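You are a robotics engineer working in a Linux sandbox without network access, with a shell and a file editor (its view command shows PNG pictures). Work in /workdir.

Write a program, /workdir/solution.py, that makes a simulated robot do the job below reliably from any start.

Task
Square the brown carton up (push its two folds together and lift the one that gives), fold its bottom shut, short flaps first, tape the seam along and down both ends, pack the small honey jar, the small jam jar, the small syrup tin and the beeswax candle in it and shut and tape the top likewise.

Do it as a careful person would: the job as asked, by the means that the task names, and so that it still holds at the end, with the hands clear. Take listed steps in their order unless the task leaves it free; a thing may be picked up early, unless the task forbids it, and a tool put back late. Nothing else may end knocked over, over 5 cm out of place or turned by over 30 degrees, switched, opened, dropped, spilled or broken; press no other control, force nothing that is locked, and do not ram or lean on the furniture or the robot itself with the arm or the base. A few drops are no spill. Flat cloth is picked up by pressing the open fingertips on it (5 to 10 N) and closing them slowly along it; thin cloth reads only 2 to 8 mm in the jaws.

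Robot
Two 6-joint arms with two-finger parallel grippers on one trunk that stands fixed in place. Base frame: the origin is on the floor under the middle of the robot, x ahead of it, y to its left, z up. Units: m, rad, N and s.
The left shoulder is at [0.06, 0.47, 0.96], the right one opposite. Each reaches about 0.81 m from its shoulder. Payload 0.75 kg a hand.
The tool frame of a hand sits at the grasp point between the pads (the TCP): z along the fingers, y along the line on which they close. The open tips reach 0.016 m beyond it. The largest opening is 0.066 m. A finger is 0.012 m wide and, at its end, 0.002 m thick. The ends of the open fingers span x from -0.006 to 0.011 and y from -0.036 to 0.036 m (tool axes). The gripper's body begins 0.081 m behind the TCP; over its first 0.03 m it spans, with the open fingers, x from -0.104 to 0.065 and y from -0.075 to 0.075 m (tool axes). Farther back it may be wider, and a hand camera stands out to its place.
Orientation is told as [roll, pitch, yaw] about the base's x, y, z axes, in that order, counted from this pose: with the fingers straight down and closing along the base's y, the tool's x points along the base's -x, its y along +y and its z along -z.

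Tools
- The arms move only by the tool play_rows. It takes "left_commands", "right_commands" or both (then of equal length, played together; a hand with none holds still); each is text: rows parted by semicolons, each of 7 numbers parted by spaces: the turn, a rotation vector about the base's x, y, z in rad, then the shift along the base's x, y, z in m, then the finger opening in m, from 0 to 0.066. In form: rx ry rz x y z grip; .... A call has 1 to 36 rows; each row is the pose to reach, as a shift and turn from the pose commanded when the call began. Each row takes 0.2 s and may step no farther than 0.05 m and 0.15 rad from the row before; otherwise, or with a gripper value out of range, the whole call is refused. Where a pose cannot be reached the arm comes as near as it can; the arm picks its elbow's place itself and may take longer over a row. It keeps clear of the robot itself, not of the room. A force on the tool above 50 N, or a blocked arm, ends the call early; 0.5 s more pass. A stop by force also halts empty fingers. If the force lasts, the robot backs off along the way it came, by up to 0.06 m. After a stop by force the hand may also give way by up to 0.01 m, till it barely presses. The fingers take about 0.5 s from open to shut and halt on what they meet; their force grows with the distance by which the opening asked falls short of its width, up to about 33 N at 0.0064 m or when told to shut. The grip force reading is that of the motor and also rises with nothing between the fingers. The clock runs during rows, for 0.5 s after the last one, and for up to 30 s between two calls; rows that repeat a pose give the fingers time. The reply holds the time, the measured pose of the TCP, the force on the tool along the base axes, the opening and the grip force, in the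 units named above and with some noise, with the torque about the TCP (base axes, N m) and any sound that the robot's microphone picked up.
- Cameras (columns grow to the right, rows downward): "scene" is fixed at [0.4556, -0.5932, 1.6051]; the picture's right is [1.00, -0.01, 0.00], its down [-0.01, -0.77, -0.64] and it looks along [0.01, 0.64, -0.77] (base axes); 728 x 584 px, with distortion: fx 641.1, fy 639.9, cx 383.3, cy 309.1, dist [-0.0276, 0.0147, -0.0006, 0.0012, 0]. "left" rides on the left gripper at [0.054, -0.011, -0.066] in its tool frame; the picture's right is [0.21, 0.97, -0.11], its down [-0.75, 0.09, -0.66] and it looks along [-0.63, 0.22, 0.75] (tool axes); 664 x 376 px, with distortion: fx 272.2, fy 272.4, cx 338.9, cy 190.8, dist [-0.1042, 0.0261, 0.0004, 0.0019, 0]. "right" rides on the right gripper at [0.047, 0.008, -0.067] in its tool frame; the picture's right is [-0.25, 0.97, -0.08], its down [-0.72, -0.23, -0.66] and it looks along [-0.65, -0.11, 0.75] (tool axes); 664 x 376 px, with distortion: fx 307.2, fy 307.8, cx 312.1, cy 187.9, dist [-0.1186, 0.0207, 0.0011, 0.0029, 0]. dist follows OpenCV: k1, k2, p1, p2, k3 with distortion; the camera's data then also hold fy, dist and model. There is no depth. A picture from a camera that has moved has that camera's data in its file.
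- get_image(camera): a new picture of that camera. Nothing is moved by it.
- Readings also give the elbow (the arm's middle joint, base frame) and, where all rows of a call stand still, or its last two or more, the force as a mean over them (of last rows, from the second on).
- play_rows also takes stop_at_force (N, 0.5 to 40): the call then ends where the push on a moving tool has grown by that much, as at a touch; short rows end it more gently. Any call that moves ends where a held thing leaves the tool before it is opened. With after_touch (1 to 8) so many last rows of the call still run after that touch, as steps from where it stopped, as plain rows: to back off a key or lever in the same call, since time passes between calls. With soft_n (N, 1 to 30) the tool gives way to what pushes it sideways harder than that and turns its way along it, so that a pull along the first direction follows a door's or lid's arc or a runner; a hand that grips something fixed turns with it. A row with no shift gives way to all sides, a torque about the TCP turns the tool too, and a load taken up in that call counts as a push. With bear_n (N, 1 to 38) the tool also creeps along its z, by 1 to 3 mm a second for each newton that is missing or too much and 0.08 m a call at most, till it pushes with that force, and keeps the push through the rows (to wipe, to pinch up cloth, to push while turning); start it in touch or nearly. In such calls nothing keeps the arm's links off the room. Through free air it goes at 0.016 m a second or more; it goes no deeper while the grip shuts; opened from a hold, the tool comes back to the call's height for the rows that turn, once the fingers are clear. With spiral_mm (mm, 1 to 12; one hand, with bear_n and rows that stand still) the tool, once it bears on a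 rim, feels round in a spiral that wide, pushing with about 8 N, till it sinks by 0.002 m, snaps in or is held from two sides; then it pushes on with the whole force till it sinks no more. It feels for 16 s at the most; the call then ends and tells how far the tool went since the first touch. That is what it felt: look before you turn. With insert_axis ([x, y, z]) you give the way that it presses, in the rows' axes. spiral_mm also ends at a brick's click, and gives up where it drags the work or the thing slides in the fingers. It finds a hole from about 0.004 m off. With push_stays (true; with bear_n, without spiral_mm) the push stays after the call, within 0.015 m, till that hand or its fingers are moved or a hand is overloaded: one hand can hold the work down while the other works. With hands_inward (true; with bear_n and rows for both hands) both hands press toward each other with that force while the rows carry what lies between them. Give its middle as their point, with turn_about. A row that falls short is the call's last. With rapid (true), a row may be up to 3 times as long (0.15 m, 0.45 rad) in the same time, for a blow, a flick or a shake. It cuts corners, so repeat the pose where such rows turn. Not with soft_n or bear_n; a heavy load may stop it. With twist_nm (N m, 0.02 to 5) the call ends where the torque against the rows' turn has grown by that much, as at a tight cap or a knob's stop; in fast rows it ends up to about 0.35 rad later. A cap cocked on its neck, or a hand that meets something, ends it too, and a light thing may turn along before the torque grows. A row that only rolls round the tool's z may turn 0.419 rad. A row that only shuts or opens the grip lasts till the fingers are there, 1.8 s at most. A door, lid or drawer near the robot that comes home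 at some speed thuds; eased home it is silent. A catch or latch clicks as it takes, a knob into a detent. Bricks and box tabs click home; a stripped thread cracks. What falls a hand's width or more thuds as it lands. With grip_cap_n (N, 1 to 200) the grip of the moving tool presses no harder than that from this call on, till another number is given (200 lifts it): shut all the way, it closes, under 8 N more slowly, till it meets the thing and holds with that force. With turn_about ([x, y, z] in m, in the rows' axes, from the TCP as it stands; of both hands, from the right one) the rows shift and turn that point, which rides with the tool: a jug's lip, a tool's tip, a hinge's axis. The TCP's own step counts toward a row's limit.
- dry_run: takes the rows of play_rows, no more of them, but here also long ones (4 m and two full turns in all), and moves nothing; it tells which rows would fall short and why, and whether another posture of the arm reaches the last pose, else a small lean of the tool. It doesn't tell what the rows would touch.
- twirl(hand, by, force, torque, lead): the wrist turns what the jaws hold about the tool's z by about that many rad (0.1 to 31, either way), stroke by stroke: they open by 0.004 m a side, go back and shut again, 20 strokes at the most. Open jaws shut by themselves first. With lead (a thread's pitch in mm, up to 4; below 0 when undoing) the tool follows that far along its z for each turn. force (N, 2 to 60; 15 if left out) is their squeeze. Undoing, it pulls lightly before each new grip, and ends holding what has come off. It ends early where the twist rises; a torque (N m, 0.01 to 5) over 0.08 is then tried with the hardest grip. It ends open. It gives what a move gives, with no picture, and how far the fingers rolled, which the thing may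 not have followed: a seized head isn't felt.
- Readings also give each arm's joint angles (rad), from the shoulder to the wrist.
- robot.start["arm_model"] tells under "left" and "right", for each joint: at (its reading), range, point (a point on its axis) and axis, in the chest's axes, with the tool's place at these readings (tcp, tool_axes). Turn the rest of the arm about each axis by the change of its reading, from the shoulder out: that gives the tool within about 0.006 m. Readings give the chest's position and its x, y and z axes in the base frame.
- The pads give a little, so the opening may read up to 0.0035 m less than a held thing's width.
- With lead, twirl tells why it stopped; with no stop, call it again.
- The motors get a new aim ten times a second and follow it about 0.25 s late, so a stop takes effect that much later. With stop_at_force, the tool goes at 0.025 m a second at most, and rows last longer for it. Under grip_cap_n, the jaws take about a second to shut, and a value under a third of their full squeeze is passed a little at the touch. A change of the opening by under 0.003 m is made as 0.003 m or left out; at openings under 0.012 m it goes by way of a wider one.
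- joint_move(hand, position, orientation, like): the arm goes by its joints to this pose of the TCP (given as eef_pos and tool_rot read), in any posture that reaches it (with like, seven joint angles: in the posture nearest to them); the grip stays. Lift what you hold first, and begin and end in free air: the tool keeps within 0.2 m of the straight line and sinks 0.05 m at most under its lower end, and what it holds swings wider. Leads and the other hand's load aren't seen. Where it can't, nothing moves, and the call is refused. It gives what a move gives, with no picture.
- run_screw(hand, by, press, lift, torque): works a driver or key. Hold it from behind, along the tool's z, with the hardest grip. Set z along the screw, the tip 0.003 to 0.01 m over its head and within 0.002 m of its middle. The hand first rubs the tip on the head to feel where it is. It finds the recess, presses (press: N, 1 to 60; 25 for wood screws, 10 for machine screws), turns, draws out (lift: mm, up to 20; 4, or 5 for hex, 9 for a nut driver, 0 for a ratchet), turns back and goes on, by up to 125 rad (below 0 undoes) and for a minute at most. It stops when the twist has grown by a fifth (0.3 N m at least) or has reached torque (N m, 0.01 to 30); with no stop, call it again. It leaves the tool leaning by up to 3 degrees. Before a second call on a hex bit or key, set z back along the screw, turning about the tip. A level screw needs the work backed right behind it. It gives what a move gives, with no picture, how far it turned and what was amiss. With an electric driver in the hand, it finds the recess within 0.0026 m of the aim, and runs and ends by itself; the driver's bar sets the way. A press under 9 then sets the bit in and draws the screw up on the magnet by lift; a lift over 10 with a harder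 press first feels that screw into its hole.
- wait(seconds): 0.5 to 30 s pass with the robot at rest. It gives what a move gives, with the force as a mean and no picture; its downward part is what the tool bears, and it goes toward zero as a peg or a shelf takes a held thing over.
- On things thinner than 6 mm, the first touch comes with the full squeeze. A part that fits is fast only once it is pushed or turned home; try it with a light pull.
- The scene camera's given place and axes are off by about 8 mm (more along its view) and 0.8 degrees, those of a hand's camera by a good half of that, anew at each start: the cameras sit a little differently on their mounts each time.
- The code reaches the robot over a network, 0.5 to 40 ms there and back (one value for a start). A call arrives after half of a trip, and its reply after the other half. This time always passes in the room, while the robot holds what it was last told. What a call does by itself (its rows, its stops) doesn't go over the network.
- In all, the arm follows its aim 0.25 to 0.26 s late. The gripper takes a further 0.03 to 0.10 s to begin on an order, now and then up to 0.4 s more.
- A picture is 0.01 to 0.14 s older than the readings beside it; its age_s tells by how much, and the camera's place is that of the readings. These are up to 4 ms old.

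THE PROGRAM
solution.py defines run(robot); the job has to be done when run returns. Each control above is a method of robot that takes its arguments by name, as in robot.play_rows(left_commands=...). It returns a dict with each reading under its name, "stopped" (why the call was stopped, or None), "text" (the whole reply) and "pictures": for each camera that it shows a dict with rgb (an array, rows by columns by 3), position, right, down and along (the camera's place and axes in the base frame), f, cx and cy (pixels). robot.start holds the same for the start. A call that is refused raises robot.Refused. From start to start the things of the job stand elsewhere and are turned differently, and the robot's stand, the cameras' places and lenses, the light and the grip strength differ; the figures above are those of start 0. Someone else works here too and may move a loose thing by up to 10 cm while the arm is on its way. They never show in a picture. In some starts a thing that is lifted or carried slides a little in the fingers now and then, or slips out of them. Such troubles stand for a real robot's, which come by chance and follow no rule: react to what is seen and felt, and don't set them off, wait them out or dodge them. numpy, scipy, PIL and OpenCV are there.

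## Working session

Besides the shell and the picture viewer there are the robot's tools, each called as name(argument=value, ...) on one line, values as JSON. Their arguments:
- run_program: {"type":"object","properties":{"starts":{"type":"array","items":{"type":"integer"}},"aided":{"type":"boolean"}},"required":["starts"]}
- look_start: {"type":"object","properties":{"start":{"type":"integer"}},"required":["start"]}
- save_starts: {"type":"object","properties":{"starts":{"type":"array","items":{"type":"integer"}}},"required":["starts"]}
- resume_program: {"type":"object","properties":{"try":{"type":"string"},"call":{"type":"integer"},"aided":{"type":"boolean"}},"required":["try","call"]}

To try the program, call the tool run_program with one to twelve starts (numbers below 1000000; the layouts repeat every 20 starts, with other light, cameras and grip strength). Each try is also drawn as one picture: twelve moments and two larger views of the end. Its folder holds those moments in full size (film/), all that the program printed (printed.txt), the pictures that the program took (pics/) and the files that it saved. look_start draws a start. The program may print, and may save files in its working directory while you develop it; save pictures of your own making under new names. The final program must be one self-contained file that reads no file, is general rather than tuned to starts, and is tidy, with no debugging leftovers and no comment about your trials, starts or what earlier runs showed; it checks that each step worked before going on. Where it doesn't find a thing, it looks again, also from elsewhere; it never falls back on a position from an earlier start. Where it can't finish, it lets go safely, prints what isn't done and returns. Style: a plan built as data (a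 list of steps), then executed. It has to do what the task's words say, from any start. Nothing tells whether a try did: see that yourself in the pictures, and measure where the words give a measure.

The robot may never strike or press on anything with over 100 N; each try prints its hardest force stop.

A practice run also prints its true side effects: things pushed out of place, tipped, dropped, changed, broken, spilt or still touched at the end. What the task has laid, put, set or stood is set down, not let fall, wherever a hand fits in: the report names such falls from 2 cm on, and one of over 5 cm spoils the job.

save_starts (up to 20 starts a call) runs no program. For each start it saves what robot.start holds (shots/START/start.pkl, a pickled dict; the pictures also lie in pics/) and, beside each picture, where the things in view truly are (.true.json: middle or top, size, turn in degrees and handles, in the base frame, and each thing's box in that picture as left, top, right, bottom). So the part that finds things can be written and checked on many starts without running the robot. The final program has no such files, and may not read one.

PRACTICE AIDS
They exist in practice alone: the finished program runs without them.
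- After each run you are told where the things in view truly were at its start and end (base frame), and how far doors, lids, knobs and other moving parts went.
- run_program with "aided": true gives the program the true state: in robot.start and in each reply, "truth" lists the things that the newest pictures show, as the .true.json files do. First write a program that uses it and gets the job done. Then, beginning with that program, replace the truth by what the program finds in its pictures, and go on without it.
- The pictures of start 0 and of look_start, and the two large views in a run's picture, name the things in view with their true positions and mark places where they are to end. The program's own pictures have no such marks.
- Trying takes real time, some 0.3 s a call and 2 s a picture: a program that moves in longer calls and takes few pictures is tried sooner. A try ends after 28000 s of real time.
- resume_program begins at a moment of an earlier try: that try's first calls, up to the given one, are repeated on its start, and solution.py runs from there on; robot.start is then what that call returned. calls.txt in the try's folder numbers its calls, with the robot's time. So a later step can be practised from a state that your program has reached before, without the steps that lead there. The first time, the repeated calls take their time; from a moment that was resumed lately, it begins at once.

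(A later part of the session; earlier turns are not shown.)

```bash
cd /workdir/dev; cat p7_job.py
```

```text
# ---------------------------------------------------------------- the job

# Where the carton is worked on: the azimuth of its seam and the y of its middle.
MIDWAY, ACROSS, ASLANT = (90, 0.0), (90, -0.04), (133, -0.07)
SHUT = (90, 90, 90, 90)
# For each try at the flat carton: the push on its folds, and how much higher than usual the left and the right hand meet them.
SQUEEZES = ((22, -0.001, 0), (26, -0.002, 0.002), (26, 0, -0.002), (30, -0.003, 0), (30, 0.001, 0.003))
# The posture in which the right wrist bends through to its other side, with the gun hanging nose down.
GUN_UP = vec(0.0, -0.05, 1.85, 0, 0.3, -0.5)
GUN_READY = GUN_UP * (1, 1, 1, 1, -1, 1)
# Places in the carton that the left short flap passes when it is folded in.
SLOTS = ((0.034, -0.07), (-0.03, -0.052), (0.036, 0.003), (-0.034, 0.011))


def path_of(arm, beats):
    return [point for beat in beats.values() for point in beat.get(arm, ())]


def apart(frame, other):
    """How far the carton's ends move from one frame to the other."""
    return max(norm(frame @ end - other @ end) for end in (Y * HALF_LENGTH, Y * -HALF_LENGTH))


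def standing(frame, shear=0.0, on_flaps=True, flaps=(0, 0, 0, 0)):
    carton = Carton(np.r_[frame.p, rad(heading(frame.R[:, 0]))])
    carton.shear[0], carton.on_flaps, carton.flaps = rad(shear), on_flaps, np.radians(flaps)
    return carton


class Job(Worker):

    def __init__(self, robot):
        super().__init__(robot)
        self.packed, self.give = {}, 0.0

    def workplace(self, azimuth, y):
        """A frame on the table for the carton, its seam at this azimuth, as near to the robot as the table's edge allows."""
        for x in np.arange(0.41, 0.53, 0.005):
            frame = Pose((x, y, self.level), spin(Z, azimuth - 90))
            if self.table.distance(frame @ ring(0.095, -0.1)).max() < 0:
                break
        return frame

    def squaring(self, x, stop_turn=0, pry_turn=0, pry_tilt=32):
        """The moves that open the flat carton out; x is where along the folds the hands work."""
        left, right = self.arms
        frame = self.flat.frame @ Pose(X * x)

        def stop(y, z):
            return frame @ Pose((0, y, z), aim(-90 + stop_turn, 42, -90))

        def pry(y, z, angle=0):
            return frame @ Pose((0, y, z), aim(90 + pry_turn, np.interp(angle, (55, 116), (32, pry_tilt)), 90)) @ Pose(Y * OPEN / 2)

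        def lift(*stages):
            return [pry(-0.12 - radius * math.cos(rad(angle)), CARD + radius * math.sin(rad(angle)), angle) for angle, radius in stages]

        return {"ready": {left: [(stop(0.127, 0.03), 0.0)], right: [(pry(-0.296, 0.03), OPEN)]},
                "down": {left: [stop(0.127, 0.002)], right: [pry(-0.296, 0.0102)]},
                "touch": {left: [stop(0.122, 0.002)], right: [pry(-0.289, 0.0102)]},
                "crack": {left: [stop(0.122, 0.002)], right: lift((8, 0.169), (16, 0.169), (24, 0.169))},
                "lift": {left: [stop(0.123, 0.002)], right: lift((40, 0.169), (55, 0.169))},
                "erect": {left: [stop(0.125, 0.001)], right: lift((70, 0.16), (82, 0.159), (96, 0.158))},
                "give way": {left: [stop(0.155, 0.04), (stop(0.27, 0.12), OPEN)]},
                "overbend": {right: lift((106, 0.157), (116, 0.157), (125, 0.159), (131, 0.161), (131, 0.161), (131, 0.161),
                                         (122, 0.17), (109, 0.176), (96, 0.18), (88, 0.21))}}

    def crack_open(self, beats, force, *rises):
        """Pushes the folds together at the level of their creases and lifts the right one, if it gives."""
        left, right = self.arms

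        def squeeze(name, push):
            inward = unit(beats[name][right][-1] @ (Y * -OPEN / 2) - beats[name][left][-1].p)
            self.go({arm: [arm.pressing(pose, (inward * arm.side - Z * 0.18) * push) + Z * trims[arm] for pose in path + path[-1:]]
                     for arm, path in beats[name].items()}, step=0.007); self.say(name, F=self.flat.frame)
            return ((left.pose.p - right.pose @ (Y * -OPEN / 2)) @ self.flat.frame.R)[1:]

        trims = dict(zip(self.arms, rises))
        for name, push in [("down", 0)] * 2 + [("touch", 0)] * 2:
            squeeze(name, push)
            for arm, rise in zip(self.arms, rises):
                trims[arm] += 0.8 * (beats[name][arm][0].p[2] + rise - arm.pose.p[2])
        squeeze("touch", 4)
        span = norm(squeeze("touch", force))
        if abs(span - 0.411) > 0.01:
            raise Trouble("a hand has missed its fold")
        given = span - norm(squeeze("crack", force)); note("span %.4f given %.4f" % (span, given))
        if given < 0.003:
            squeeze("touch", 7)
            squeeze("down", 0)
            raise Trouble("the fold does not give")
        if given > 0.022 or abs(norm(squeeze("lift", 7) - (0.24, 0)) - 0.171) > 0.009:
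            raise Trouble("a hand has slipped off its fold")

    def square_up(self):
        left, right = self.arms
        x, *pry = self.easiest(right, lambda x, *pry: path_of(right, self.squaring(x, 0, *pry)),
                               variants((0, -0.025, 0.025), (0, 12, -12, 24, -24), (32, 45, 58)))
        stop = self.easiest(left, lambda *stop: path_of(left, self.squaring(x, *stop)), variants((0, 12, -12, 24, 36)))
        beats = self.squaring(x, *stop, *pry)
        self.make_room({arm: path_of(arm, beats) for arm in self.arms},
                       np.c_[self.flat.frame @ stroke((-0.12, 0.12, 0.02), (0.12, 0.12, 0.02), 16), [0.02] * 16])
        self.mark("parked")
        for arm, [(pose, opening)] in beats["ready"].items():
            self.travel(arm, pose, opening)
        self.crack_open(beats, *SQUEEZES[0])
        flat, self.flat.place = self.flat.frame, None
        for name, beat in list(beats.items())[5:]:
            self.go(beat, step=0.03 if name == "give way" else 0.014); self.say(name, F=flat)
        self.carton = standing(flat @ Pose(Y * -0.035), -24)
        self.carton.lying = True

    def working_room(self):
        """Balls that cover the table where the carton is worked on."""
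        spots = lattice(np.linspace(-0.07, 0.07, 4), np.linspace(-0.17, 0.17, 8), [0.04]).reshape(-1, 3)
        frames = [self.workplace(azimuth, y) for azimuth, y in stroke(MIDWAY, ASLANT, 3)]
        return np.vstack([np.c_[frame @ spots, np.full(len(spots), 0.045)] for frame in frames]
                         + [self.sweep(arm, path)[1] for arm, path in self.flipping(frames[0], frames[0]).items()])

    def make_room(self, paths, *more):
        """Sets aside what stands in the way of the hands' paths, of more balls or of later work."""
        wanted = np.vstack([self.sweep(arm, path)[1] for arm, path in paths.items()] + [self.working_room(), *more])
        for item in self.in_the_way(wanted):
            if item is not self.gun:
                self.set_aside(item, wanted)

    def inspect(self, *arms):
        """Looks at the carton, each hand toward its own end wall, and brings the model of it up to date."""
        target, views = self.carton.frame @ (Z * 0.015), []
        for arm in arms or self.arms:
            inward = heading(self.carton.frame.R[:, 1] * -arm.side)
            views += self.look_at(arm, target, 0.38, np.clip(heading(target - arm.shoulder), inward - 38, inward + 38), 45)
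        self.track(views + self.look("scene"))
        return views

    def work(self, paths, tag, step=0.012):
        self.go({arm: path + path[-1:] for arm, path in paths.items()}, step=step, turn=0.1); self.peek(tag)

    def pinch(self, arm, pose, opening, *then):
        self.travel(arm, backed(pose, 0.05), opening)
        self.go({arm: [pose, pose, *then] + [0.0] * 4}, step=0.015); self.say("pinch %.4f" % arm.width, [arm], F=self.carton.frame)
        if not arm.has_card:
            raise Trouble("the fingers missed the flap")

    def let_go(self, arm):
        self.go({arm: [0.03] * 3 + [backed(arm.goal, 0.05)]}, step=0.02)

    def stand_up(self):
        """Takes the lying carton by its upper bottom flap and tips it onto its top flaps; the hand keeps hold of it."""
        right, lying = self.right, self.carton
        self.inspect()
        foot = lying.hinge(2)[0] - Z * (2 * HALF_HEIGHT + FLAP)

        def tipping(tilt, y, azimuth):
            grip = Pose(lying.on_flap(0, 0, FLAP - 0.028, 0, -0.04) - foot, aim(90, tilt))
            start = Pose(lying.frame @ foot, table_frame(lying.place).R)
            end = self.workplace(azimuth, y) @ Pose(foot * (1, 1, 0) - lying.skew)
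            path = [start.blend(end, share) @ Pose(Z * lift, spin(Y, angle - 90)) @ grip for angle, share, lift in
                    ((20, 0, 0), (35, 0.2, 0.02), (50, 0.55, 0.02), (65, 0.9, 0.015), (75, 1.05, 0.008), (83, 1.03, 0.002), (90, 1, 0))]
            astride = Pose(lying.frame @ (grip.p + foot), path[0].R)
            return [backed(astride, 0.05), astride, *path, backed(path[-1], 0.05)]

        tilt, y, azimuth = self.easiest(right, tipping, variants((20, 10, 30, 0), (-0.04, -0.06, -0.09, -0.12), (100, 90)))
        _, astride, raised, *path, _ = tipping(tilt, y, azimuth)
        self.pinch(right, astride, OPEN, 0.016, 0.016, raised)
        self.carton = standing(self.workplace(azimuth, y) @ Pose(-lying.skew), deg(lying.shear[0]))
        self.work({right: path}, "tipped")

    def bending(self, arm, side, path, extra=0.0):
        """Aims that move the fingertips along the path over a flap with the push that its crease takes."""
        frame = self.carton.frame
        return [arm.pressing(pose, frame.R @ self.carton.resistance(side, frame.inv() @ pose.p, extra)) for pose in path]

    def against(self, arm, hold, side, path):
        """Aims that keep the pinching hand at its hold while the other one bends a flap along the path."""
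        frame = self.carton.frame
        return [arm.pressing(hold, frame.R @ self.carton.resistance(side, frame.inv() @ pose.p) * (-0.7, -0.7, 0)) for pose in path]

    def drag(self, target):
        """Draws the carton over the table to the target frame by a long flap; the fuller it is, the more it trails the hand."""
        carton, start = self.carton, self.carton.frame
        shares = np.linspace(0, 1 + 0.005 * len(self.packed) / apart(start, target), 6)
        for arm, side in itertools.product(sorted(self.arms, key=lambda arm: norm(arm.shoulder - start.p)), (2, 0)):
            def dragging(tilt, roll):
                path = [start.blend(target, share) @ carton.grip(side, deg(carton.flaps[side]), arm.side, tilt, roll) for share in (*shares, 1)]
                return [backed(path[0], 0.05), *path, backed(path[-1], 0.05)]

            others = [solid for number, solid in enumerate(carton.solids()) if number != 4 + side]
            choices = [choice for choice in variants((30, 40, 20, 50, 60), (0, 180)) if gap(hand_balls(dragging(*choice)[1], 0.03), others) > 0]
            with contextlib.suppress(Trouble):
                _, *path, _ = dragging(*self.easiest(arm, dragging, choices))
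                break
        else:
            raise Trouble("no hand can draw the carton to its workplace")
        self.pinch(arm, path[0], 0.03); note("easiest", "packing - drag d")
        carton.place = np.r_[target.p[:2], self.level, rad(heading(target.R[:, 0]))]
        self.work({arm: path}, "dragged", 0.01)
        self.let_go(arm)

    def bring(self, station, leeway):
        """Makes sure that the carton stands near enough to a workplace."""
        target = standing(self.workplace(*station), 0, self.carton.on_flaps).frame
        for _ in range(3):
            self.inspect()
            if apart(self.carton.frame, target) < leeway:
                return
            self.drag(target)
        raise Trouble("the carton does not stay at its workplace")

    def fold_first(self):
        """With the right hand holding the far flap, pushes the carton square and folds the left short flap so far in that it stays down."""
        left, right = self.arms
        if not right.has_card:
            self.bring(ACROSS, 0.03)

            def gripped(tilt):
                pose = self.carton.frame @ self.carton.grip(0, deg(self.carton.flaps[0]), -1, tilt)
                return [backed(pose, 0.05), pose]

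            self.pinch(right, gripped(*self.easiest(right, gripped, variants((20, 30, 40, 48))))[1], 0.05)
        self.inspect(left)
        clearance = 0.03 + HALF_WIDTH * abs(math.tan(self.carton.shear[0]))
        carton, hold = standing(table_frame(self.carton.place) @ Pose(self.carton.skew), 0, self.carton.on_flaps), right.goal

        def push(angle, off=0.003):
            reach, tilt, x = (np.interp(angle, (22, 60, 92, 112, 145), values) for values in
                              ((0.066, 0.066, 0.06, 0.046, 0.038), (52, 52, 62, 48, 21), (0.032, 0.028, 0.028, 0.01, 0.002)))
            return carton.frame @ Pose(carton.on_flap(1, angle, reach, off, -x), aim(-90, tilt))

        self.travel(left, push(0, clearance), OPEN)
        self.carton = carton
        self.work({left: [push(0)]}, "square")
        for angles, opening, extra in (((15, 30), OPEN, 0), ((45, 60, 75, 90), 0.056, 0), ((105, 120, 133, 145), 0.05, 0), ((145,), 0.05, 0.15)):
            path = [push(angle) for angle in angles]
            self.work({left: [(pose, opening) for pose in self.bending(left, 1, path, extra)], right: self.against(right, hold, 1, path)}, "first", 0.01)
        self.work({left: [push(120), push(90), push(80, 0.04)], right: [hold]}, "off", 0.02)
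        carton.flaps[1] = rad(84)

    def fold_long(self):
        """The left hand turns the far flap over the short ones, which the right hand presses down by turns; then the near flap follows."""
        left, right = self.arms
        if right.has_card:
            self.let_go(right)
        self.bring(ACROSS, 0.05); self.mark("across")
        carton = self.carton
        frame = carton.frame

        def gripped(tilt, *angles):
            return [frame @ carton.grip(0, angle, 1, tilt, 180) for angle in angles or (0, 25, 50, 74)]

        def short(side, angle, reach, x=0.013):
            return frame @ Pose(carton.on_flap(side, angle, reach, 0.003) + X * x, spin(X, 16) @ spin(-Y, 15) @ aim(-25, 0))

        def far(turn, tilt):
            return [frame @ Pose(carton.on_flap(0, angle, 0.045, off, -0.02), aim(turn, tilt)) for angle, off in ((72, 0.05), (72, 0.003), (90, 0.003))]

        def near(turn, tilt):
            return [frame @ Pose(carton.on_flap(2, angle, np.interp(angle, (45, 90), (0.068, 0.052)), 0.003), aim(turn, tilt))
                    for angle in np.linspace(deg(carton.flaps[2]) - 15, 90, 8)]

        tilt, = self.easiest(left, gripped, variants((62, 70, 55)))
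        hold, = gripped(tilt, deg(carton.flaps[0]))
        self.pinch(left, hold, 0.04)
        first, *path = [short(3, angle, np.interp(angle, (30, 70), (0.056, 0.066)), 0.045) for angle in np.linspace(deg(carton.flaps[3]) - 30, 96, 7)]
        self.travel(right, first, 0.0)
        path.append(short(3, 96, 0.06))
< truncated 88 characters >, path)}, "short held")
        self.work({left: gripped(tilt, 12, 24)}, "far 20")
        for side, angle in ((1, 40), (3, 52)):
            self.work({right: [short(4 - side, 55, 0.072), short(side, 55, 0.072), right.pressing(short(side, 92, 0.072), Z * -4)]}, "short held")
            self.work({left: gripped(tilt, angle - 7, angle)}, "far 40")
        self.go({right: [backed(short(3, 92, 0.072), 0.11)]})
        self.work({left: gripped(tilt, 60, 74)}, "far 75")
        carton.flaps[[0, 1, 3]] = np.radians([72, 88, 88])
        over, *flat = far(*self.easiest(right, far, variants((103, 90, 115), (38, 45, 30))))
        self.travel(right, over)
        self.work({right: [flat[0], right.pressing(flat[0], Z * -5)]}, "taken")
        self.work({left: [(*gripped(tilt, 70), 0.012)] * 2 + [backed(*gripped(tilt, 70), 0.06)]}, "left out", 0.015)
        self.work({right: [right.pressing(flat[1], Z * -22)]}, "far 90")
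        carton.flaps[[0, 1, 3]] = rad(90)
        first, *path = near(*self.easiest(left, near, variants((-40, -25, -55), (36, 28, 20))))
        self.travel(left, first, 0.0)
        self.work({left: self.bending(left, 2, path[:3])}, "near 30")
        self.work({left: self.bending(left, 2, path[3:]) + [left.pressing(path[-1], Z * -9)]}, "near 90")
        self.go({left: [path[-1] + Z * 0.085], right: [flat[1], flat[1] + Z * 0.085]}, step=0.015)
        carton.flaps[:] = np.radians([50, 87, 50, 87]); self.peek("folded")

    # ------------------------------------------------------------ taping

    def take_gun(self):
        right = self.right

        def grasp():
            ways = [way[1:] for way in self.grasps(self.gun) if way[1] is right]
            if not ways:
                raise Trouble("the right hand cannot get at the tape gun")
            return *ways[0], self.gun.frame

        _, grip, _, home = self.pick(self.gun, grasp)
        home = home @ grip @ self.held[right][1]
        self.go({right: [self.hoisted(home)]}, step=0.01)
        self.travel(right, right.place(GUN_UP))
        self.swing(right, right.place(GUN_READY), GUN_READY)
        return home

    def return_gun(self, home):
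        right = self.right
        self.travel(right, right.place(GUN_READY))
        self.swing(right, right.place(GUN_UP), GUN_UP)
        self.travel(right, self.hoisted(home))
        self.put(right, home)

    def hoisted(self, home):
        """The hand's pose so high over the gun's place that its nose is free however it sags; from now on the arm allows for that."""
        right, held = self.right, self.held[self.right][1]
        right.bulk = np.vstack([carried(self.gun.balls, held @ self.gun.sagged(angle)) for angle in (0, 22, 45)])
        return home @ held.inv() + (Z * 0.17 + (right.shoulder - home.p) * (0.06, 0.06, 0))

    def straighten_gun(self, top):
        """The heavy gun sags in the jaws when it is lifted; now that it hangs, a left fingertip pushes it back by its side plate."""
        left, right = self.arms
        self.travel(right, self.gun_at(top, 0.03, 0.09, 20))
        held = self.held[right][1]

        def nudge(turn, tilt):
            return [Pose(right.pose @ held @ self.gun.sagged(angle) @ self.gun.plate, top.R @ aim(turn, tilt)) for angle in (55, 40, 25, 10, 0)]

        first, *path = nudge(*self.easiest(left, nudge, variants((-130, -120), (75, 85, 65))))
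        self.travel(left, first, 0.0); self.gunsay("sagged", top)
        self.work({left: path}, "nudged", 0.01)
        self.settle({left: path[-1]}); self.gunsay("straight", top); self.peek("settled")
        self.go({left: [backed(path[-2], 0.06)]})
        right.bulk, self.held[right], self.give = carried(self.gun.balls, held), (self.gun, held, right.width), 0.0

    def gun_at(self, top, y, z, lean):
        """The hand's pose that has the roller's axis at (y, z) over the seam, the handle leading by the lean."""
        nose_down = spin(-X, lean) @ np.column_stack([-Z, -Y, -X])
        return top @ Pose((0, y, z), nose_down) @ Pose(-self.gun.roller) @ self.held[self.right][1].inv()

    def shift_gun(self, give, slide=0.0):
        """Takes note that the gun stands turned in the jaws by that much; it walks out of them a little as it turns."""
        gun, held, width = self.held[self.right]
        turn, self.give, pivot = give - self.give, give, held.inv().p
        self.held[self.right] = gun, held @ Pose(pivot, spin(Z, turn)) @ Pose(X * (slide + 0.00027 * abs(turn)) - pivot), width

    def roll(self, top, stations, push=np.zeros(3)):
        """Takes the roller through the stations (y, z, lean) with a push; tells whether tape was heard to come off the roll.

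        A push on a wall may turn the gun in the jaws; how far shows in how much they are pried apart.
        """
        right = self.right
        _, held, width = self.held[right]
        path = [right.pressing(self.gun_at(top, *station), top.R @ push, held @ self.gun.roller) for station in stations]
        self.heard = ""
        self.go({right: path + path[-1:]}, step=0.008, turn=0.07)
        self.shift_gun(math.copysign(np.interp(right.width - width, (0.0002, 0.001, 0.0042, 0.0083, 0.014), (0, 5, 16, 23.5, 32)), -stations[-1][0])); self.gunsay("roll", top)
        return "rip" in self.heard

    def run_wall(self, top, first, *stations):
        """Presses the roller on an end wall just hard enough for the tape to take, and rolls it along."""
        force, inward = 4.5, Y * -np.sign(first[0])
        for _ in range(9):
            give = self.give
            if self.roll(top, [first], inward * force) or force > 8:
                break
            force += 2 * (abs(self.give - give) < 2)
        for station in stations:
            self.roll(top, [station], inward * force)
        self.shift_gun(0)

    def lay_tape(self):
        """Lays one strip up the right end wall, along the seam and down the left end wall, and tears it off."""
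        left, right = self.arms
        self.inspect(left)
        top, end = self.carton.frame @ Pose(Z * (HALF_HEIGHT + CARD / 2)), HALF_LENGTH + 0.014

        def astride(turn, tilt):
            return [top @ Pose((0, 0.02, z), aim(-90 + turn, tilt)) for z in (0.075, 0.02, 0.002)]

        def behind(tilt):
            return [top @ Pose((x, y, z), aim(-130, tilt)) for x, y, z in ((0.15, 0.06, 0.05), (0.035, -0.02, 0.03), (0.03, -0.02, 0.002))]

        self.straighten_gun(top)
        self.travel(right, self.gun_at(top, -end - 0.04, -0.03, -50))
        over, lower, hold = astride(*self.easiest(left, astride, variants((0, -12), (45, 38, 30))))
        self.travel(left, over, OPEN)
        self.work({left: [lower, (hold, 0.04), left.pressing(hold, Z * -22)]}, "held")
        self.carton.flaps[:] = rad(90); self.mark("start")
        self.run_wall(top, *stroke((-end, -0.036, -50), (-end, -0.002, -50), 3))
        self.roll(top, [(-end - 0.008, 0.012, -45), (-end + 0.005, 0.036, -20), (-0.112, 0.034, 0)])
        self.roll(top, [(-0.112, 0.012, 0)], Z * -8)
        self.shift_gun(self.give, (top.inv() @ right.pose @ self.held[right][1] @ self.gun.roller)[2] - 0.012)
        self.roll(top, stroke((-0.112, 0.012, 0), (-0.04, 0.012, 0), 3), Z * -8)
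        aside, lower, hold_again = behind(*self.easiest(left, behind, variants((45, 52, 38, 60))))
        self.go({left: [hold, over, (aside, 0.0)]}, step=0.02)
        self.roll(top, stroke((-0.04, 0.012, 0), (0.12, 0.012, 28), 7), Z * -8)
        self.roll(top, [(0.124, 0.034, 35), (end, 0.036, 60), (end + 0.015, 0.01, 65), (end + 0.012, -0.006, 65)])
        self.work({left: [lower, hold_again, left.pressing(hold_again, Z * -22)]}, "again", step=0.02)
        self.run_wall(top, *stroke((end, -0.006, 65), (end, -0.048, 65), 3))
        self.roll(top, [(0.16, -0.048, 60), (0.17, -0.04, 30), (0.17, 0.07, 30)])
        self.go({left: [hold_again, lower, aside]}, step=0.02)

    def tape(self):
        if self.right not in self.held:
            self.bring(ASLANT, 0.025); self.mark("aslant")
            self.travel(self.left, mirrored(self.left, *REST))
            self.home = self.take_gun(); self.mark("gun")
        self.lay_tape(); self.mark("laid")
        self.return_gun(self.home)
        self.inspect()

    # ------------------------------------------------------------ turning over and packing

    def flipping(self, start, end):
        """The paths on which the level fingers clamp the end walls, lift the carton and roll it half a turn."""
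        stages = [(start, 0.109, 0, 0.03), (start, 0.109, 0, 0), *((start.blend(end, turn / 180), 0.195, turn, 0) for turn in range(0, 181, 15)),
                  (end, 0.082, 180, 0), (end, 0.092, 180, 0.025)]
        return {arm: [foot @ Pose((0, arm.side * (HALF_LENGTH + 0.002 + off), height),
                                  aim(-90 * arm.side, 90 if turn < 180 else 86, 180 + arm.side * (turn - 25)))
                      for foot, height, turn, off in stages] for arm in self.arms}

    def carry(self, paths, opening, force, carton):
        """Clamps the carton between both hands at the paths' second poses and lets go of it at their last but one."""
        self.make_room(paths)
        for arm, path in paths.items():
            self.travel(arm, path[0], opening)
        self.settle({arm: path[0] for arm, path in paths.items()}, 0.003, 1)
        inward = [unit(b.p - a.p) for a, b in zip(paths[self.left], paths[self.right])][1:]
        self.work({arm: [path[1], arm.pressing(path[1], inward[0] * arm.side * force)] for arm, path in paths.items()}, "clamped")
        self.carton = carton
        self.work({arm: [arm.pressing(pose, way * arm.side * force) for pose, way in zip(path[1:-1], inward)] for arm, path in paths.items()}, "carried")
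        self.go({arm: path[-2:] for arm, path in paths.items()}, step=0.01)

    def turn_over(self):
        """Swivels the carton between the hands till both can clamp it, and rolls it onto its taped bottom."""
        if heading(self.carton.frame.R[:, 1]) > 100:
            start, paths = self.carton.frame, {}
            for arm in self.arms:
                def swivelling(tilt, lean):
                    hand = spin(-Y, lean) @ aim(-90 * arm.side, tilt)
                    return [start.blend(Pose(start.p), share) @ Pose((0, arm.side * (HALF_LENGTH + out), 0.018), hand)
                            for share, out in ((0, 0.03), *((i / 4, 0.006) for i in range(5)), (1, 0.03))]

                paths[arm] = swivelling(*self.easiest(arm, swivelling, variants((52, 42, 32), (0, 15, -15, 30))))
            self.carry(paths, OPEN, 0, standing(Pose(self.carton.place[:3]), flaps=SHUT))
            self.inspect(); self.mark("across")
        end = self.workplace(*MIDWAY)
        self.carry(self.flipping(table_frame(self.carton.place), end), 0.05, 10, standing(end, 0, False))

    def flare(self):
        """Bends both long flaps a little outward, so that a hand passes between them."""
        self.bring(ACROSS, 0.06)
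        carton, paths = self.carton, {}
        for arm, side in zip(self.arms, (2, 0)):
            def flaring(tilt, turn):
                return [carton.frame @ Pose(carton.on_flap(side, angle, 0.066, -0.004), aim(turn - 90 * arm.side, tilt))
                        for angle in (deg(carton.flaps[side]) + 22, -10, -30, -30, 5)]

            paths[arm] = flaring(*self.easiest(arm, flaring, variants((38, 30, 44), (0, -15, -30))))
            self.travel(arm, paths[arm][0], 0.0)
        self.work(paths, "flared")
        carton.flaps[LONG_FLAPS] = rad(-15)

    def packing(self, item, limit=4.0):
        """A grasp of the item, and a frame in a free slot at which that hand can set it down."""
        floor = self.carton.frame @ Pose(Z * (1.5 * CARD - HALF_HEIGHT))
        walls = self.carton.solids()
        others = [part.solid(floor @ place) for other, place in self.packed.items() for part in other.parts]
        slots = [slot for slot in SLOTS[:2 if len(self.packed) < 2 else 4] if all(norm(place.p[:2] - slot) > 0.03 for place in self.packed.values())]
        kinds = {(arm, *grip.R[2].round(2), width): (cost, arm, grip, width) for cost, arm, grip, width in self.grasps(item)[::-1]}
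        options = []
        for (cost, arm, grip, width), slot, azimuth in itertools.product(kinds.values(), slots, range(0, 360, 15)):
            place = Pose((*slot, 0), spin(Z, azimuth - heading(grip.R[:, 2])))
            pose = floor @ place @ grip
            slack = min(ease(arm, pose + Z * rise) for rise in (0, 0.1, 0.21))
            if slack > 0.04 and gap(carried(item.balls, floor @ place), others) > 0:
                balls = np.vstack([hand_balls(pose + Z * rise, width + 0.008) for rise in np.arange(0, 0.1, 0.015)])
                tightness = 200 * max(0, 0.016 - gap(balls, walls)) + 30 * max(0, 0.005 - gap(balls, others))
                if tightness < limit:
                    options.append((cost + tightness + max(0, 0.3 - slack), (gap(balls, walls), gap(balls, others)), arm, grip, width, floor, place))
        if not options:
            raise Trouble(f"no hand gets the {item.name} into the carton")
        best = min(options, key=lambda option: option[0])
        limit == 4 and note("easiest", "packing %.1f" % best[0], ints(vec(*best[1]) * 1000), best[2].name, ints(best[6].p * 1000))
        return best[2:]

    def shift_for(self, plan, side):
        """Leaves the carton where it is or draws it to where the plan works out, toward that side if it can; tells whether it does."""
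        here = self.carton.place
        for y in (None, *vec(0.06, 0.09, 0.02, -0.02, -0.06, -0.09) * side):
            station = (90, y) if y else None
            if station:
                self.carton.place = np.r_[self.workplace(*station).p, 0]
            try:
                plan()
            except Trouble:
                continue
            finally:
                self.carton.place = here
            if station:
                self.bring(station, 0.02)
            return True
        return False

    def pack(self, number):
        item = self.items[int(number)]
        side = np.sign(item.place[1])
        self.inspect()
        if not any(self.shift_for(lambda: self.packing(item, limit), side) for limit in (1.2, 2.2)):
            wanted = np.c_[[self.workplace(90, 0.09 * side).p, item.frame.p], (0.15, 0.02)]
            self.shift_for(lambda: self.parking(item, wanted), -side)
            self.set_aside(item, wanted)
            self.shift_for(lambda: self.packing(item, 2.2), side)
        arm, _, _, floor, place = self.pick(item, lambda: self.packing(item))
        pose = floor @ place @ self.held[arm][1].inv()
        self.travel(self.other(arm), mirrored(self.other(arm), *REST))
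        self.travel(arm, pose + Z * 0.21)
        self.go({arm: [pose + Z * 0.09] * 2}, step=0.02)
        self.settle({arm: pose + Z * 0.09}, 0.002, 2)
        self.put(arm, floor @ place)
        self.packed[item], item.place = place, None
        self.go({arm: [pose + Z * 0.18]})
```

```bash
cd /workdir/dev; cat p6_work.py
```

```text
# ---------------------------------------------------------------- the worker

# Places from which the left hand looks (x, y, z, azimuth, tilt, roll); the right hand's are their mirror images.
HIGH_LOOKS = ((0.26, 0.33, 1.03, 0, 0, 0), (0.40, 0.30, 1.03, 0, 0, 0), (0.53, 0.32, 1.04, 0, 5, 0), (0.54, 0.50, 1.04, 0, 10, 0),
              (0.42, 0.56, 1.03, 0, 0, 0), (0.30, 0.44, 1.03, 20, 10, 0), (0.25, 0.57, 1.05, 20, 0, 0))
LOW_LOOKS = ((0.27, 0.07, 0.95, 10, 45, 135), (0.40, 0.18, 0.94, -50, 30, 90), (0.53, 0.15, 0.94, -90, 30, 90),
             (0.47, 0.19, 0.93, -130, 60, -90), (0.33, 0.17, 0.93, -90, 60, -90), (0.41, 0.07, 0.93, -90, 45, -135),
             (0.39, -0.02, 0.94, -30, 15, -90))
REST = (0.28, 0.44, 1.03, 0, 0, 0)


def mirrored(arm, x, y, z, azimuth, tilt, roll):
    return Pose((x, y * arm.side, z), aim(azimuth * arm.side, tilt, roll * arm.side))


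def backed(pose, distance):
    return pose + pose.R[:, 2] * -distance


def variants(*options):
    """All combinations of the options, those that stray least from each one's first value coming first."""
    picks = sorted(itertools.product(*(range(len(values)) for values in options)), key=norm)
    return [tuple(values[i] for values, i in zip(options, pick)) for pick in picks]


def opening_for(width):
    return min(width + 0.022, OPEN)


class Worker(Body):
    """The robot together with what it knows of the table."""

    def __init__(self, robot):
        super().__init__(robot)
        self.cameras = {arm: Camera(arm.name, arm) for arm in self.arms}
        self.cameras["scene"] = Camera("scene")
        self.items, self.gun, self.leaflet = make_things()
        self.flat = Thing("flat carton", [], [Part((0.274, 0.41), 0, 0.013, 0, -0.085)])
        self.carton = None
        self.table = Solid(Pose((0.6, 0, TABLE_GUESS - 0.4)), (0.4, 0.8, 0.4))
        self.level, self.spots = TABLE_GUESS, None
        self.held = {}

    def other(self, arm):
        return self.right if arm is self.left else self.left

    def look(self, *eyes):
        cameras = [self.cameras[eye] for eye in eyes if eye in self.cameras]
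        return [View(camera, self.robot.get_image(camera=camera.name)["pictures"][camera.name]) for camera in cameras]

    def obstacles(self, *but):
        things = (*self.items, self.gun, self.leaflet, self.flat, self.carton)
        return ([STAND] + [self.table] * (self.table not in but)
                + [solid for thing in things if thing and thing.place is not None and thing not in but for solid in thing.solids()])

    def go(self, paths, **options):
        """Moves along paths that nothing should stop."""
        if not self.move(paths, **options):
            raise Trouble(f"the move was stopped ({self.reply['stopped']})")

    def way_to(self, arm, pose, opening):
        other = self.other(arm)
        solids = self.obstacles() + [Balls(arm_balls(other, other.q, other.width))]
        task = arm, arm.joints(pose, arm.q_sent), arm.width if arm in self.held else opening, solids
        return route(*task) or route(*task, 0.01, [*ring(0.04, 0.03, count=4), *ring(0.06, 0.2, count=4)])

    def travel(self, arm, pose, opening=None):
        """Brings one hand to the pose through free air."""
        opening = arm.grip if opening is None else opening
        way = self.way_to(arm, pose, opening)
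        if way is None:
            raise Trouble(f"the {arm.name} hand finds no free way")
        path = [opening] * 2 * (opening < arm.grip) + [(arm.place(q), opening) for q in way]
        pace = 0.55 if arm in self.held else 1
        self.go({arm: path + path[-1:]}, by_joints=True, step=0.045 * pace, turn=0.14 * pace)
        if arm.adrift:
            self.swing(arm, pose, arm.q_sent)

    def look_at(self, arm, target, distance, azimuth, pitch):
        """Brings the hand's camera to see the target between the open fingertips, and takes a picture."""
        solids = self.obstacles()
        for steeper, more in itertools.product((0, 10, 20, 30), (0, 15, -15, 30, -30)):
            turned = aim(azimuth + more * arm.side, 62 - pitch - steeper)
            pose = Pose(target, turned) @ Pose(vec(0.47, 0, -0.88) * (distance - 0.095))
            if ease(arm, pose) > 0.05 and gap(arm_balls(arm, arm.joints(pose), OPEN), solids) > 0.02 and self.way_to(arm, pose, OPEN):
                self.travel(arm, pose, OPEN); note('easiest', 'look', steeper, more)
                break
        else: note('easiest', 'look', 'none')
        return self.look(arm)

    def survey(self):
        """Looks the table over, calibrates arms and cameras on the flat carton and finds everything."""
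        for arm in self.arms:
            self.swing(arm, mirrored(arm, *HIGH_LOOKS[0]))
        views = []
        for number, place in enumerate(HIGH_LOOKS):
            self.go({arm: [(mirrored(arm, *place), OPEN)] * 2 for arm in self.arms}, by_joints=True, step=0.045, turn=0.14)
            views += self.look(*self.arms, *["scene"] * (number % 3 == 0))
        votes = Votes(views, self.level)
        locate(self.leaflet, votes, votes.grid[..., 0] > 0.5)
        for arm in self.arms:
            for place in (*LOW_LOOKS, REST):
                pose = mirrored(arm, *place)
                if gap(hand_balls(pose, OPEN), self.obstacles()) > 0.04:
                    self.travel(arm, pose)
                    views += self.look(arm)
        for camera in self.cameras.values():
            learn_cast(camera, [view for view in views if view.camera is camera])
        score, place = rough_flat(views)
        if score < 0.15:
            raise Trouble("the flat carton is not to be seen")
        edges, misses = calibrate(views, place)
        if len(misses) < 600 or np.median(np.abs(misses)) > 0.4:
            raise Trouble("the pictures disagree about the flat carton")
        if max(len(points) for view, (points, _, _) in zip(views, edges) if not view.camera.arm) < 55:
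            del self.cameras["scene"]
            views = [view for view in views if view.camera.arm]
        self.flat.place, self.level = place, place[2]
        votes = Votes(views, self.level)
        self.table, self.spots = find_table(votes, self.flat.frame)
        self.leaflet.place = None
        self.find([self.leaflet], votes)
        self.find([self.gun], votes)
        self.find(self.items, votes)
        self.views = views

    def find(self, things, votes):
        """Places the things so that together they fit the pictures best; tells whether all are to be seen."""
        free = (votes.clear_of(self.obstacles(self.table, self.flat, *things), 0.015)
                & (self.table.distance(votes.grid - Z * 0.1) < 0))

        def share_out(order):
            allowed, total, shares = free, 0, {}
            for thing in order:
                shares[thing] = allowed
                score, place = votes.search(thing, allowed)
                allowed = allowed & (np.linalg.norm(votes.grid - place[:3], axis=-1) > 0.038)
                total += score
            return total, shares

        _, shares = max(map(share_out, itertools.permutations(things)), key=lambda result: result[0])
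        return all([locate(thing, votes, allowed) for thing, allowed in shares.items()])

    def find_again(self, thing, views, radius):
        """Looks for the thing round where it was last known."""
        reach = radius + max(np.abs(points[:, :2]).max() for _, _, points in thing.probes)
        return self.find([thing], Votes(views, self.level, thing.place[:2] - reach, thing.place[:2] + reach))

    # ------------------------------------------------------------ planning moves

    def sweep(self, arm, path, near=RELAXED):
        """How much slack the joints keep along the path, and the balls that the arm sweeps."""
        pose, q, opening, slack, balls = None, None, arm.grip, 1.0, []
        for point in path:
            end, opening = point if isinstance(point, tuple) else (point, opening) if isinstance(point, Pose) else (pose, point)
            count = 1 + int(pose is not None and max(norm(end.p - pose.p) / 0.025, norm(logr(end.R @ pose.R.T)) / 0.2))
            for share in np.arange(1, count + 1) / count:
                between = pose.blend(end, share) if pose else end
                last, q = q, arm.joints(between, near)
                slack = min(slack, ease(arm, between, near), 1 - np.abs(q - last).max() if pose else 1)
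                balls.append(arm_balls(arm, q, opening))
            if slack < 0:
                break
            pose = end
        return slack, np.vstack(balls)

    def easiest(self, arm, make, choices, solids=(), near=RELAXED):
        """Of the choices, the one for which the arm follows make(*choice) best; of equally good ones, the first."""
        def cost(choice):
            slack, balls = self.sweep(arm, make(*choice), near)
            nearest = gap(balls[balls[:, 3] > 0.017], solids)
            if slack < 0.02 or nearest < -0.004:
                return math.inf
            return self.toll(balls) + 8 * max(0, 0.2 - slack) + 100 * max(0, 0.01 - nearest)

        total, choice = min(((cost(choice) + number / len(choices) / 2, choice) for number, choice in enumerate(choices)), default=(math.inf, None))
        if total == math.inf:
            raise Trouble(f"the {arm.name} hand finds no way to do it")
        note("easiest", make.__name__, choice, "%.1f" % total)
        return choice

    def in_the_way(self, balls, margin=0.008):
        return [thing for thing in (*self.loose, self.gun) if thing.place is not None and gap(balls, thing.solids()) < margin]

    @property
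    def loose(self):
        return self.items

    def toll(self, balls):
        """What it costs to have these balls swept: things to move first, and nearness to what stays."""
        nearest = gap(balls, [STAND] + self.leaflet.solids())
        if nearest < 0.003:
            return math.inf
        return max(0, 0.02 - nearest) * 100 + sum(3 if thing is self.gun else 0.1 for thing in self.in_the_way(balls))

    # ------------------------------------------------------------ picking and placing

    def stance_cost(self, arm, pose, opening, solids):
        """How awkward it is to bring the hand to this pose along its fingers."""
        slack = min(ease(arm, pose), ease(arm, backed(pose, 0.08)))
        if slack < 0.05:
            return math.inf
        balls = np.vstack([arm_balls(arm, arm.joints(backed(pose, back)), opening) for back in (0, 0.02, 0.05)])
        nearest = gap(balls, solids)
        if nearest < -0.002:
            return math.inf
        return max(0, 0.012 - nearest) * 80 + max(0, 0.4 - slack) + max(0, arm.strain(arm.joints(pose)) - 7.5) * 0.5

    def grasps(self, thing):
        """The ways to take the thing where it stands, the best first: (cost, arm, grip, width)."""
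        solids = self.obstacles(thing, self.table)
        ways = [(cost + self.stance_cost(arm, thing.frame @ grip, opening_for(width), solids), arm, grip, width)
                for arm in self.arms for grip, width, cost in thing.grips()]
        return sorted((way for way in ways if way[0] < math.inf), key=lambda way: way[0])

    def pick(self, thing, choose):
        """Takes the thing in the way that choose() gives as (arm, grip, width, ...), having looked at it once more."""
        for _ in range(6):
            choice = choose()
            arm, grip, width = choice[:3]
            opening, expected = opening_for(width), thing.frame @ grip
            self.travel(arm, expected @ thing.vantage, opening)
            if not self.find_again(thing, self.look(arm, "scene"), 0.01):
                self.seek(thing, arm)
                continue
            grip = min((grip for grip, _, _ in thing.grips()), key=lambda grip: norm((thing.frame @ grip).R - expected.R))
            pose = thing.frame @ grip
            if self.stance_cost(arm, pose, opening, self.obstacles(thing, self.table)) == math.inf:
                continue
            self.go({arm: [backed(pose, 0.05)] * 2})
            self.settle({arm: backed(pose, 0.05)}, 0.003, 1)
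            self.go({arm: [backed(arm.goal, -0.05)] * 2 + [0.0] * 4}, step=0.015)
            if abs(arm.width - width + 0.001) < 0.007:
                break
            self.go({arm: [opening] * 3 + [backed(pose, 0.08)]}, step=0.015)
        else:
            raise Trouble(f"the fingers do not get hold of the {thing.name}")
        hand = thing.frame.inv() @ arm.pose
        askew = 0 if thing.is_round else (heading(hand.R[:, 1]) + 45) % 90 - 45
        closing = hand.R[:, 1]
        held = Pose(hand.p + closing * (closing @ (grip.p - hand.p)), spin(Z, -askew) @ hand.R).inv()
        self.held[arm], thing.place = (thing, held, width), None
        arm.bulk, arm.load = carried(thing.balls, held), (thing.weight, TIP @ held @ thing.balls[:, :3].mean(axis=0))
        self.heave(arm)
        return choice

    def heave(self, arm):
        """Lifts the hand a little. A stretched arm may be too weak to set its shoulder going; jogs of the forearm then help it in."""
        for _ in range(8):
            q = arm.q - vec(0, 0.045, 0, 0, 0, 0)
            self.play({arm: [(q, arm.grip)] * 2})
            if arm.q[1] - q[1] < 0.03 or arm.strain(q) < 8:
                return
            self.play({arm: [(q - vec(0, 0, jog, 0, 0, 0), arm.grip) for jog in (0.07, 0.14, 0, 0.14, 0, 0.14, 0, 0.14, 0)]})
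            self.play({arm: [(arm.q + vec(0, 0, 1.5, 0, -0.5, 0) * (q[1] + 0.045 - arm.q[1]), arm.grip)]})

    def put(self, arm, frame):
        """Lowers the held thing from above the frame till it stands, and lets go of it."""
        thing, held, width = self.held[arm]
        above = frame @ held.inv() + Z * 0.018
        self.go({arm: [above] * 2}, step=0.012)
        self.settle({arm: above}, 0.003, 1)
        self.go({arm: [arm.pressing(arm.goal + Z * -0.018, Z * -(thing.weight + 2))] * 2}, step=0.005)
        standing = arm.pose @ held; note("put", thing.name, ints((standing.p - frame.p) * 1000))
        if standing.p[2] > frame.p[2] + 0.025:
            raise Trouble(f"something is under the {thing.name}")
        thing.place = np.r_[standing.p[:2], frame.p[2], rad(heading(standing.R[:, 0]))]
        self.empty(arm)
        self.go({arm: [(arm.pose, min(width + 0.01, OPEN))] * 3 + [arm.pose + Z * 0.05]}, step=0.012)

    def empty(self, arm):
        del self.held[arm]
        arm.bulk, arm.load = arm.bulk[:0], (0.0, np.zeros(3))

    def seek(self, thing, arm):
        """Looks for a thing that has left its place, from more and more places."""
        views = self.look("scene")
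        for count, place in enumerate(sorted(HIGH_LOOKS, key=lambda place: norm(mirrored(arm, *place).p - thing.place[:3]))):
            self.travel(arm, mirrored(arm, *place), OPEN)
            views += self.look(arm)
            if count and self.find_again(thing, views, 0.06 + 0.04 * count):
                return
        raise Trouble(f"the {thing.name} is not to be seen")

    def parking(self, thing, wanted):
        """A grasp, and a frame on the table that leaves the wanted balls free."""
        solids = self.obstacles(thing, self.table)
        grasps = self.grasps(thing)[:8]
        turns = (0, 15, -15, 30, -30, 45, -45) if thing is self.gun else (0, 30, -30, 60, -60, 90, -90)
        options = []
        for turn in turns:
            R = spin(Z, turn) @ thing.frame.R
            points = self.spots[:, None] + thing.balls[:, :3] @ R.T
            room, spare = (np.min([solid.distance(points.reshape(-1, 3)).reshape(points.shape[:2]) - thing.balls[:, 3] for solid in group], axis=(0, 2))
                           for group in (solids, [Balls(wanted[wanted[:, 2] - wanted[:, 3] < self.level + 0.1])]))
            way = np.linalg.norm(self.spots - thing.place[:3], axis=1)
            costs = way + abs(turn) / 1000 + 5 * (0.04 - room).clip(0) + 3 * (0.04 - spare).clip(0)
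            options += [(costs[i], Pose(self.spots[i], R)) for i in np.flatnonzero((room > 0.015) & (spare > 0.022))]
        for _, frame in sorted(options, key=lambda option: option[0]):
            for _, arm, grip, width in grasps:
                pose = frame @ grip
                if norm((pose.p - arm.shoulder)[:2]) < 0.62 and self.stance_cost(arm, pose, opening_for(width), solids) < 0.3:
                    return arm, grip, width, frame
        raise Trouble(f"there is no room to set the {thing.name} aside")

    def set_aside(self, thing, wanted):
        arm, _, _, frame = self.pick(thing, lambda: self.parking(thing, wanted))
        self.travel(arm, frame @ self.held[arm][1].inv() + Z * 0.025)
        self.put(arm, frame)
```

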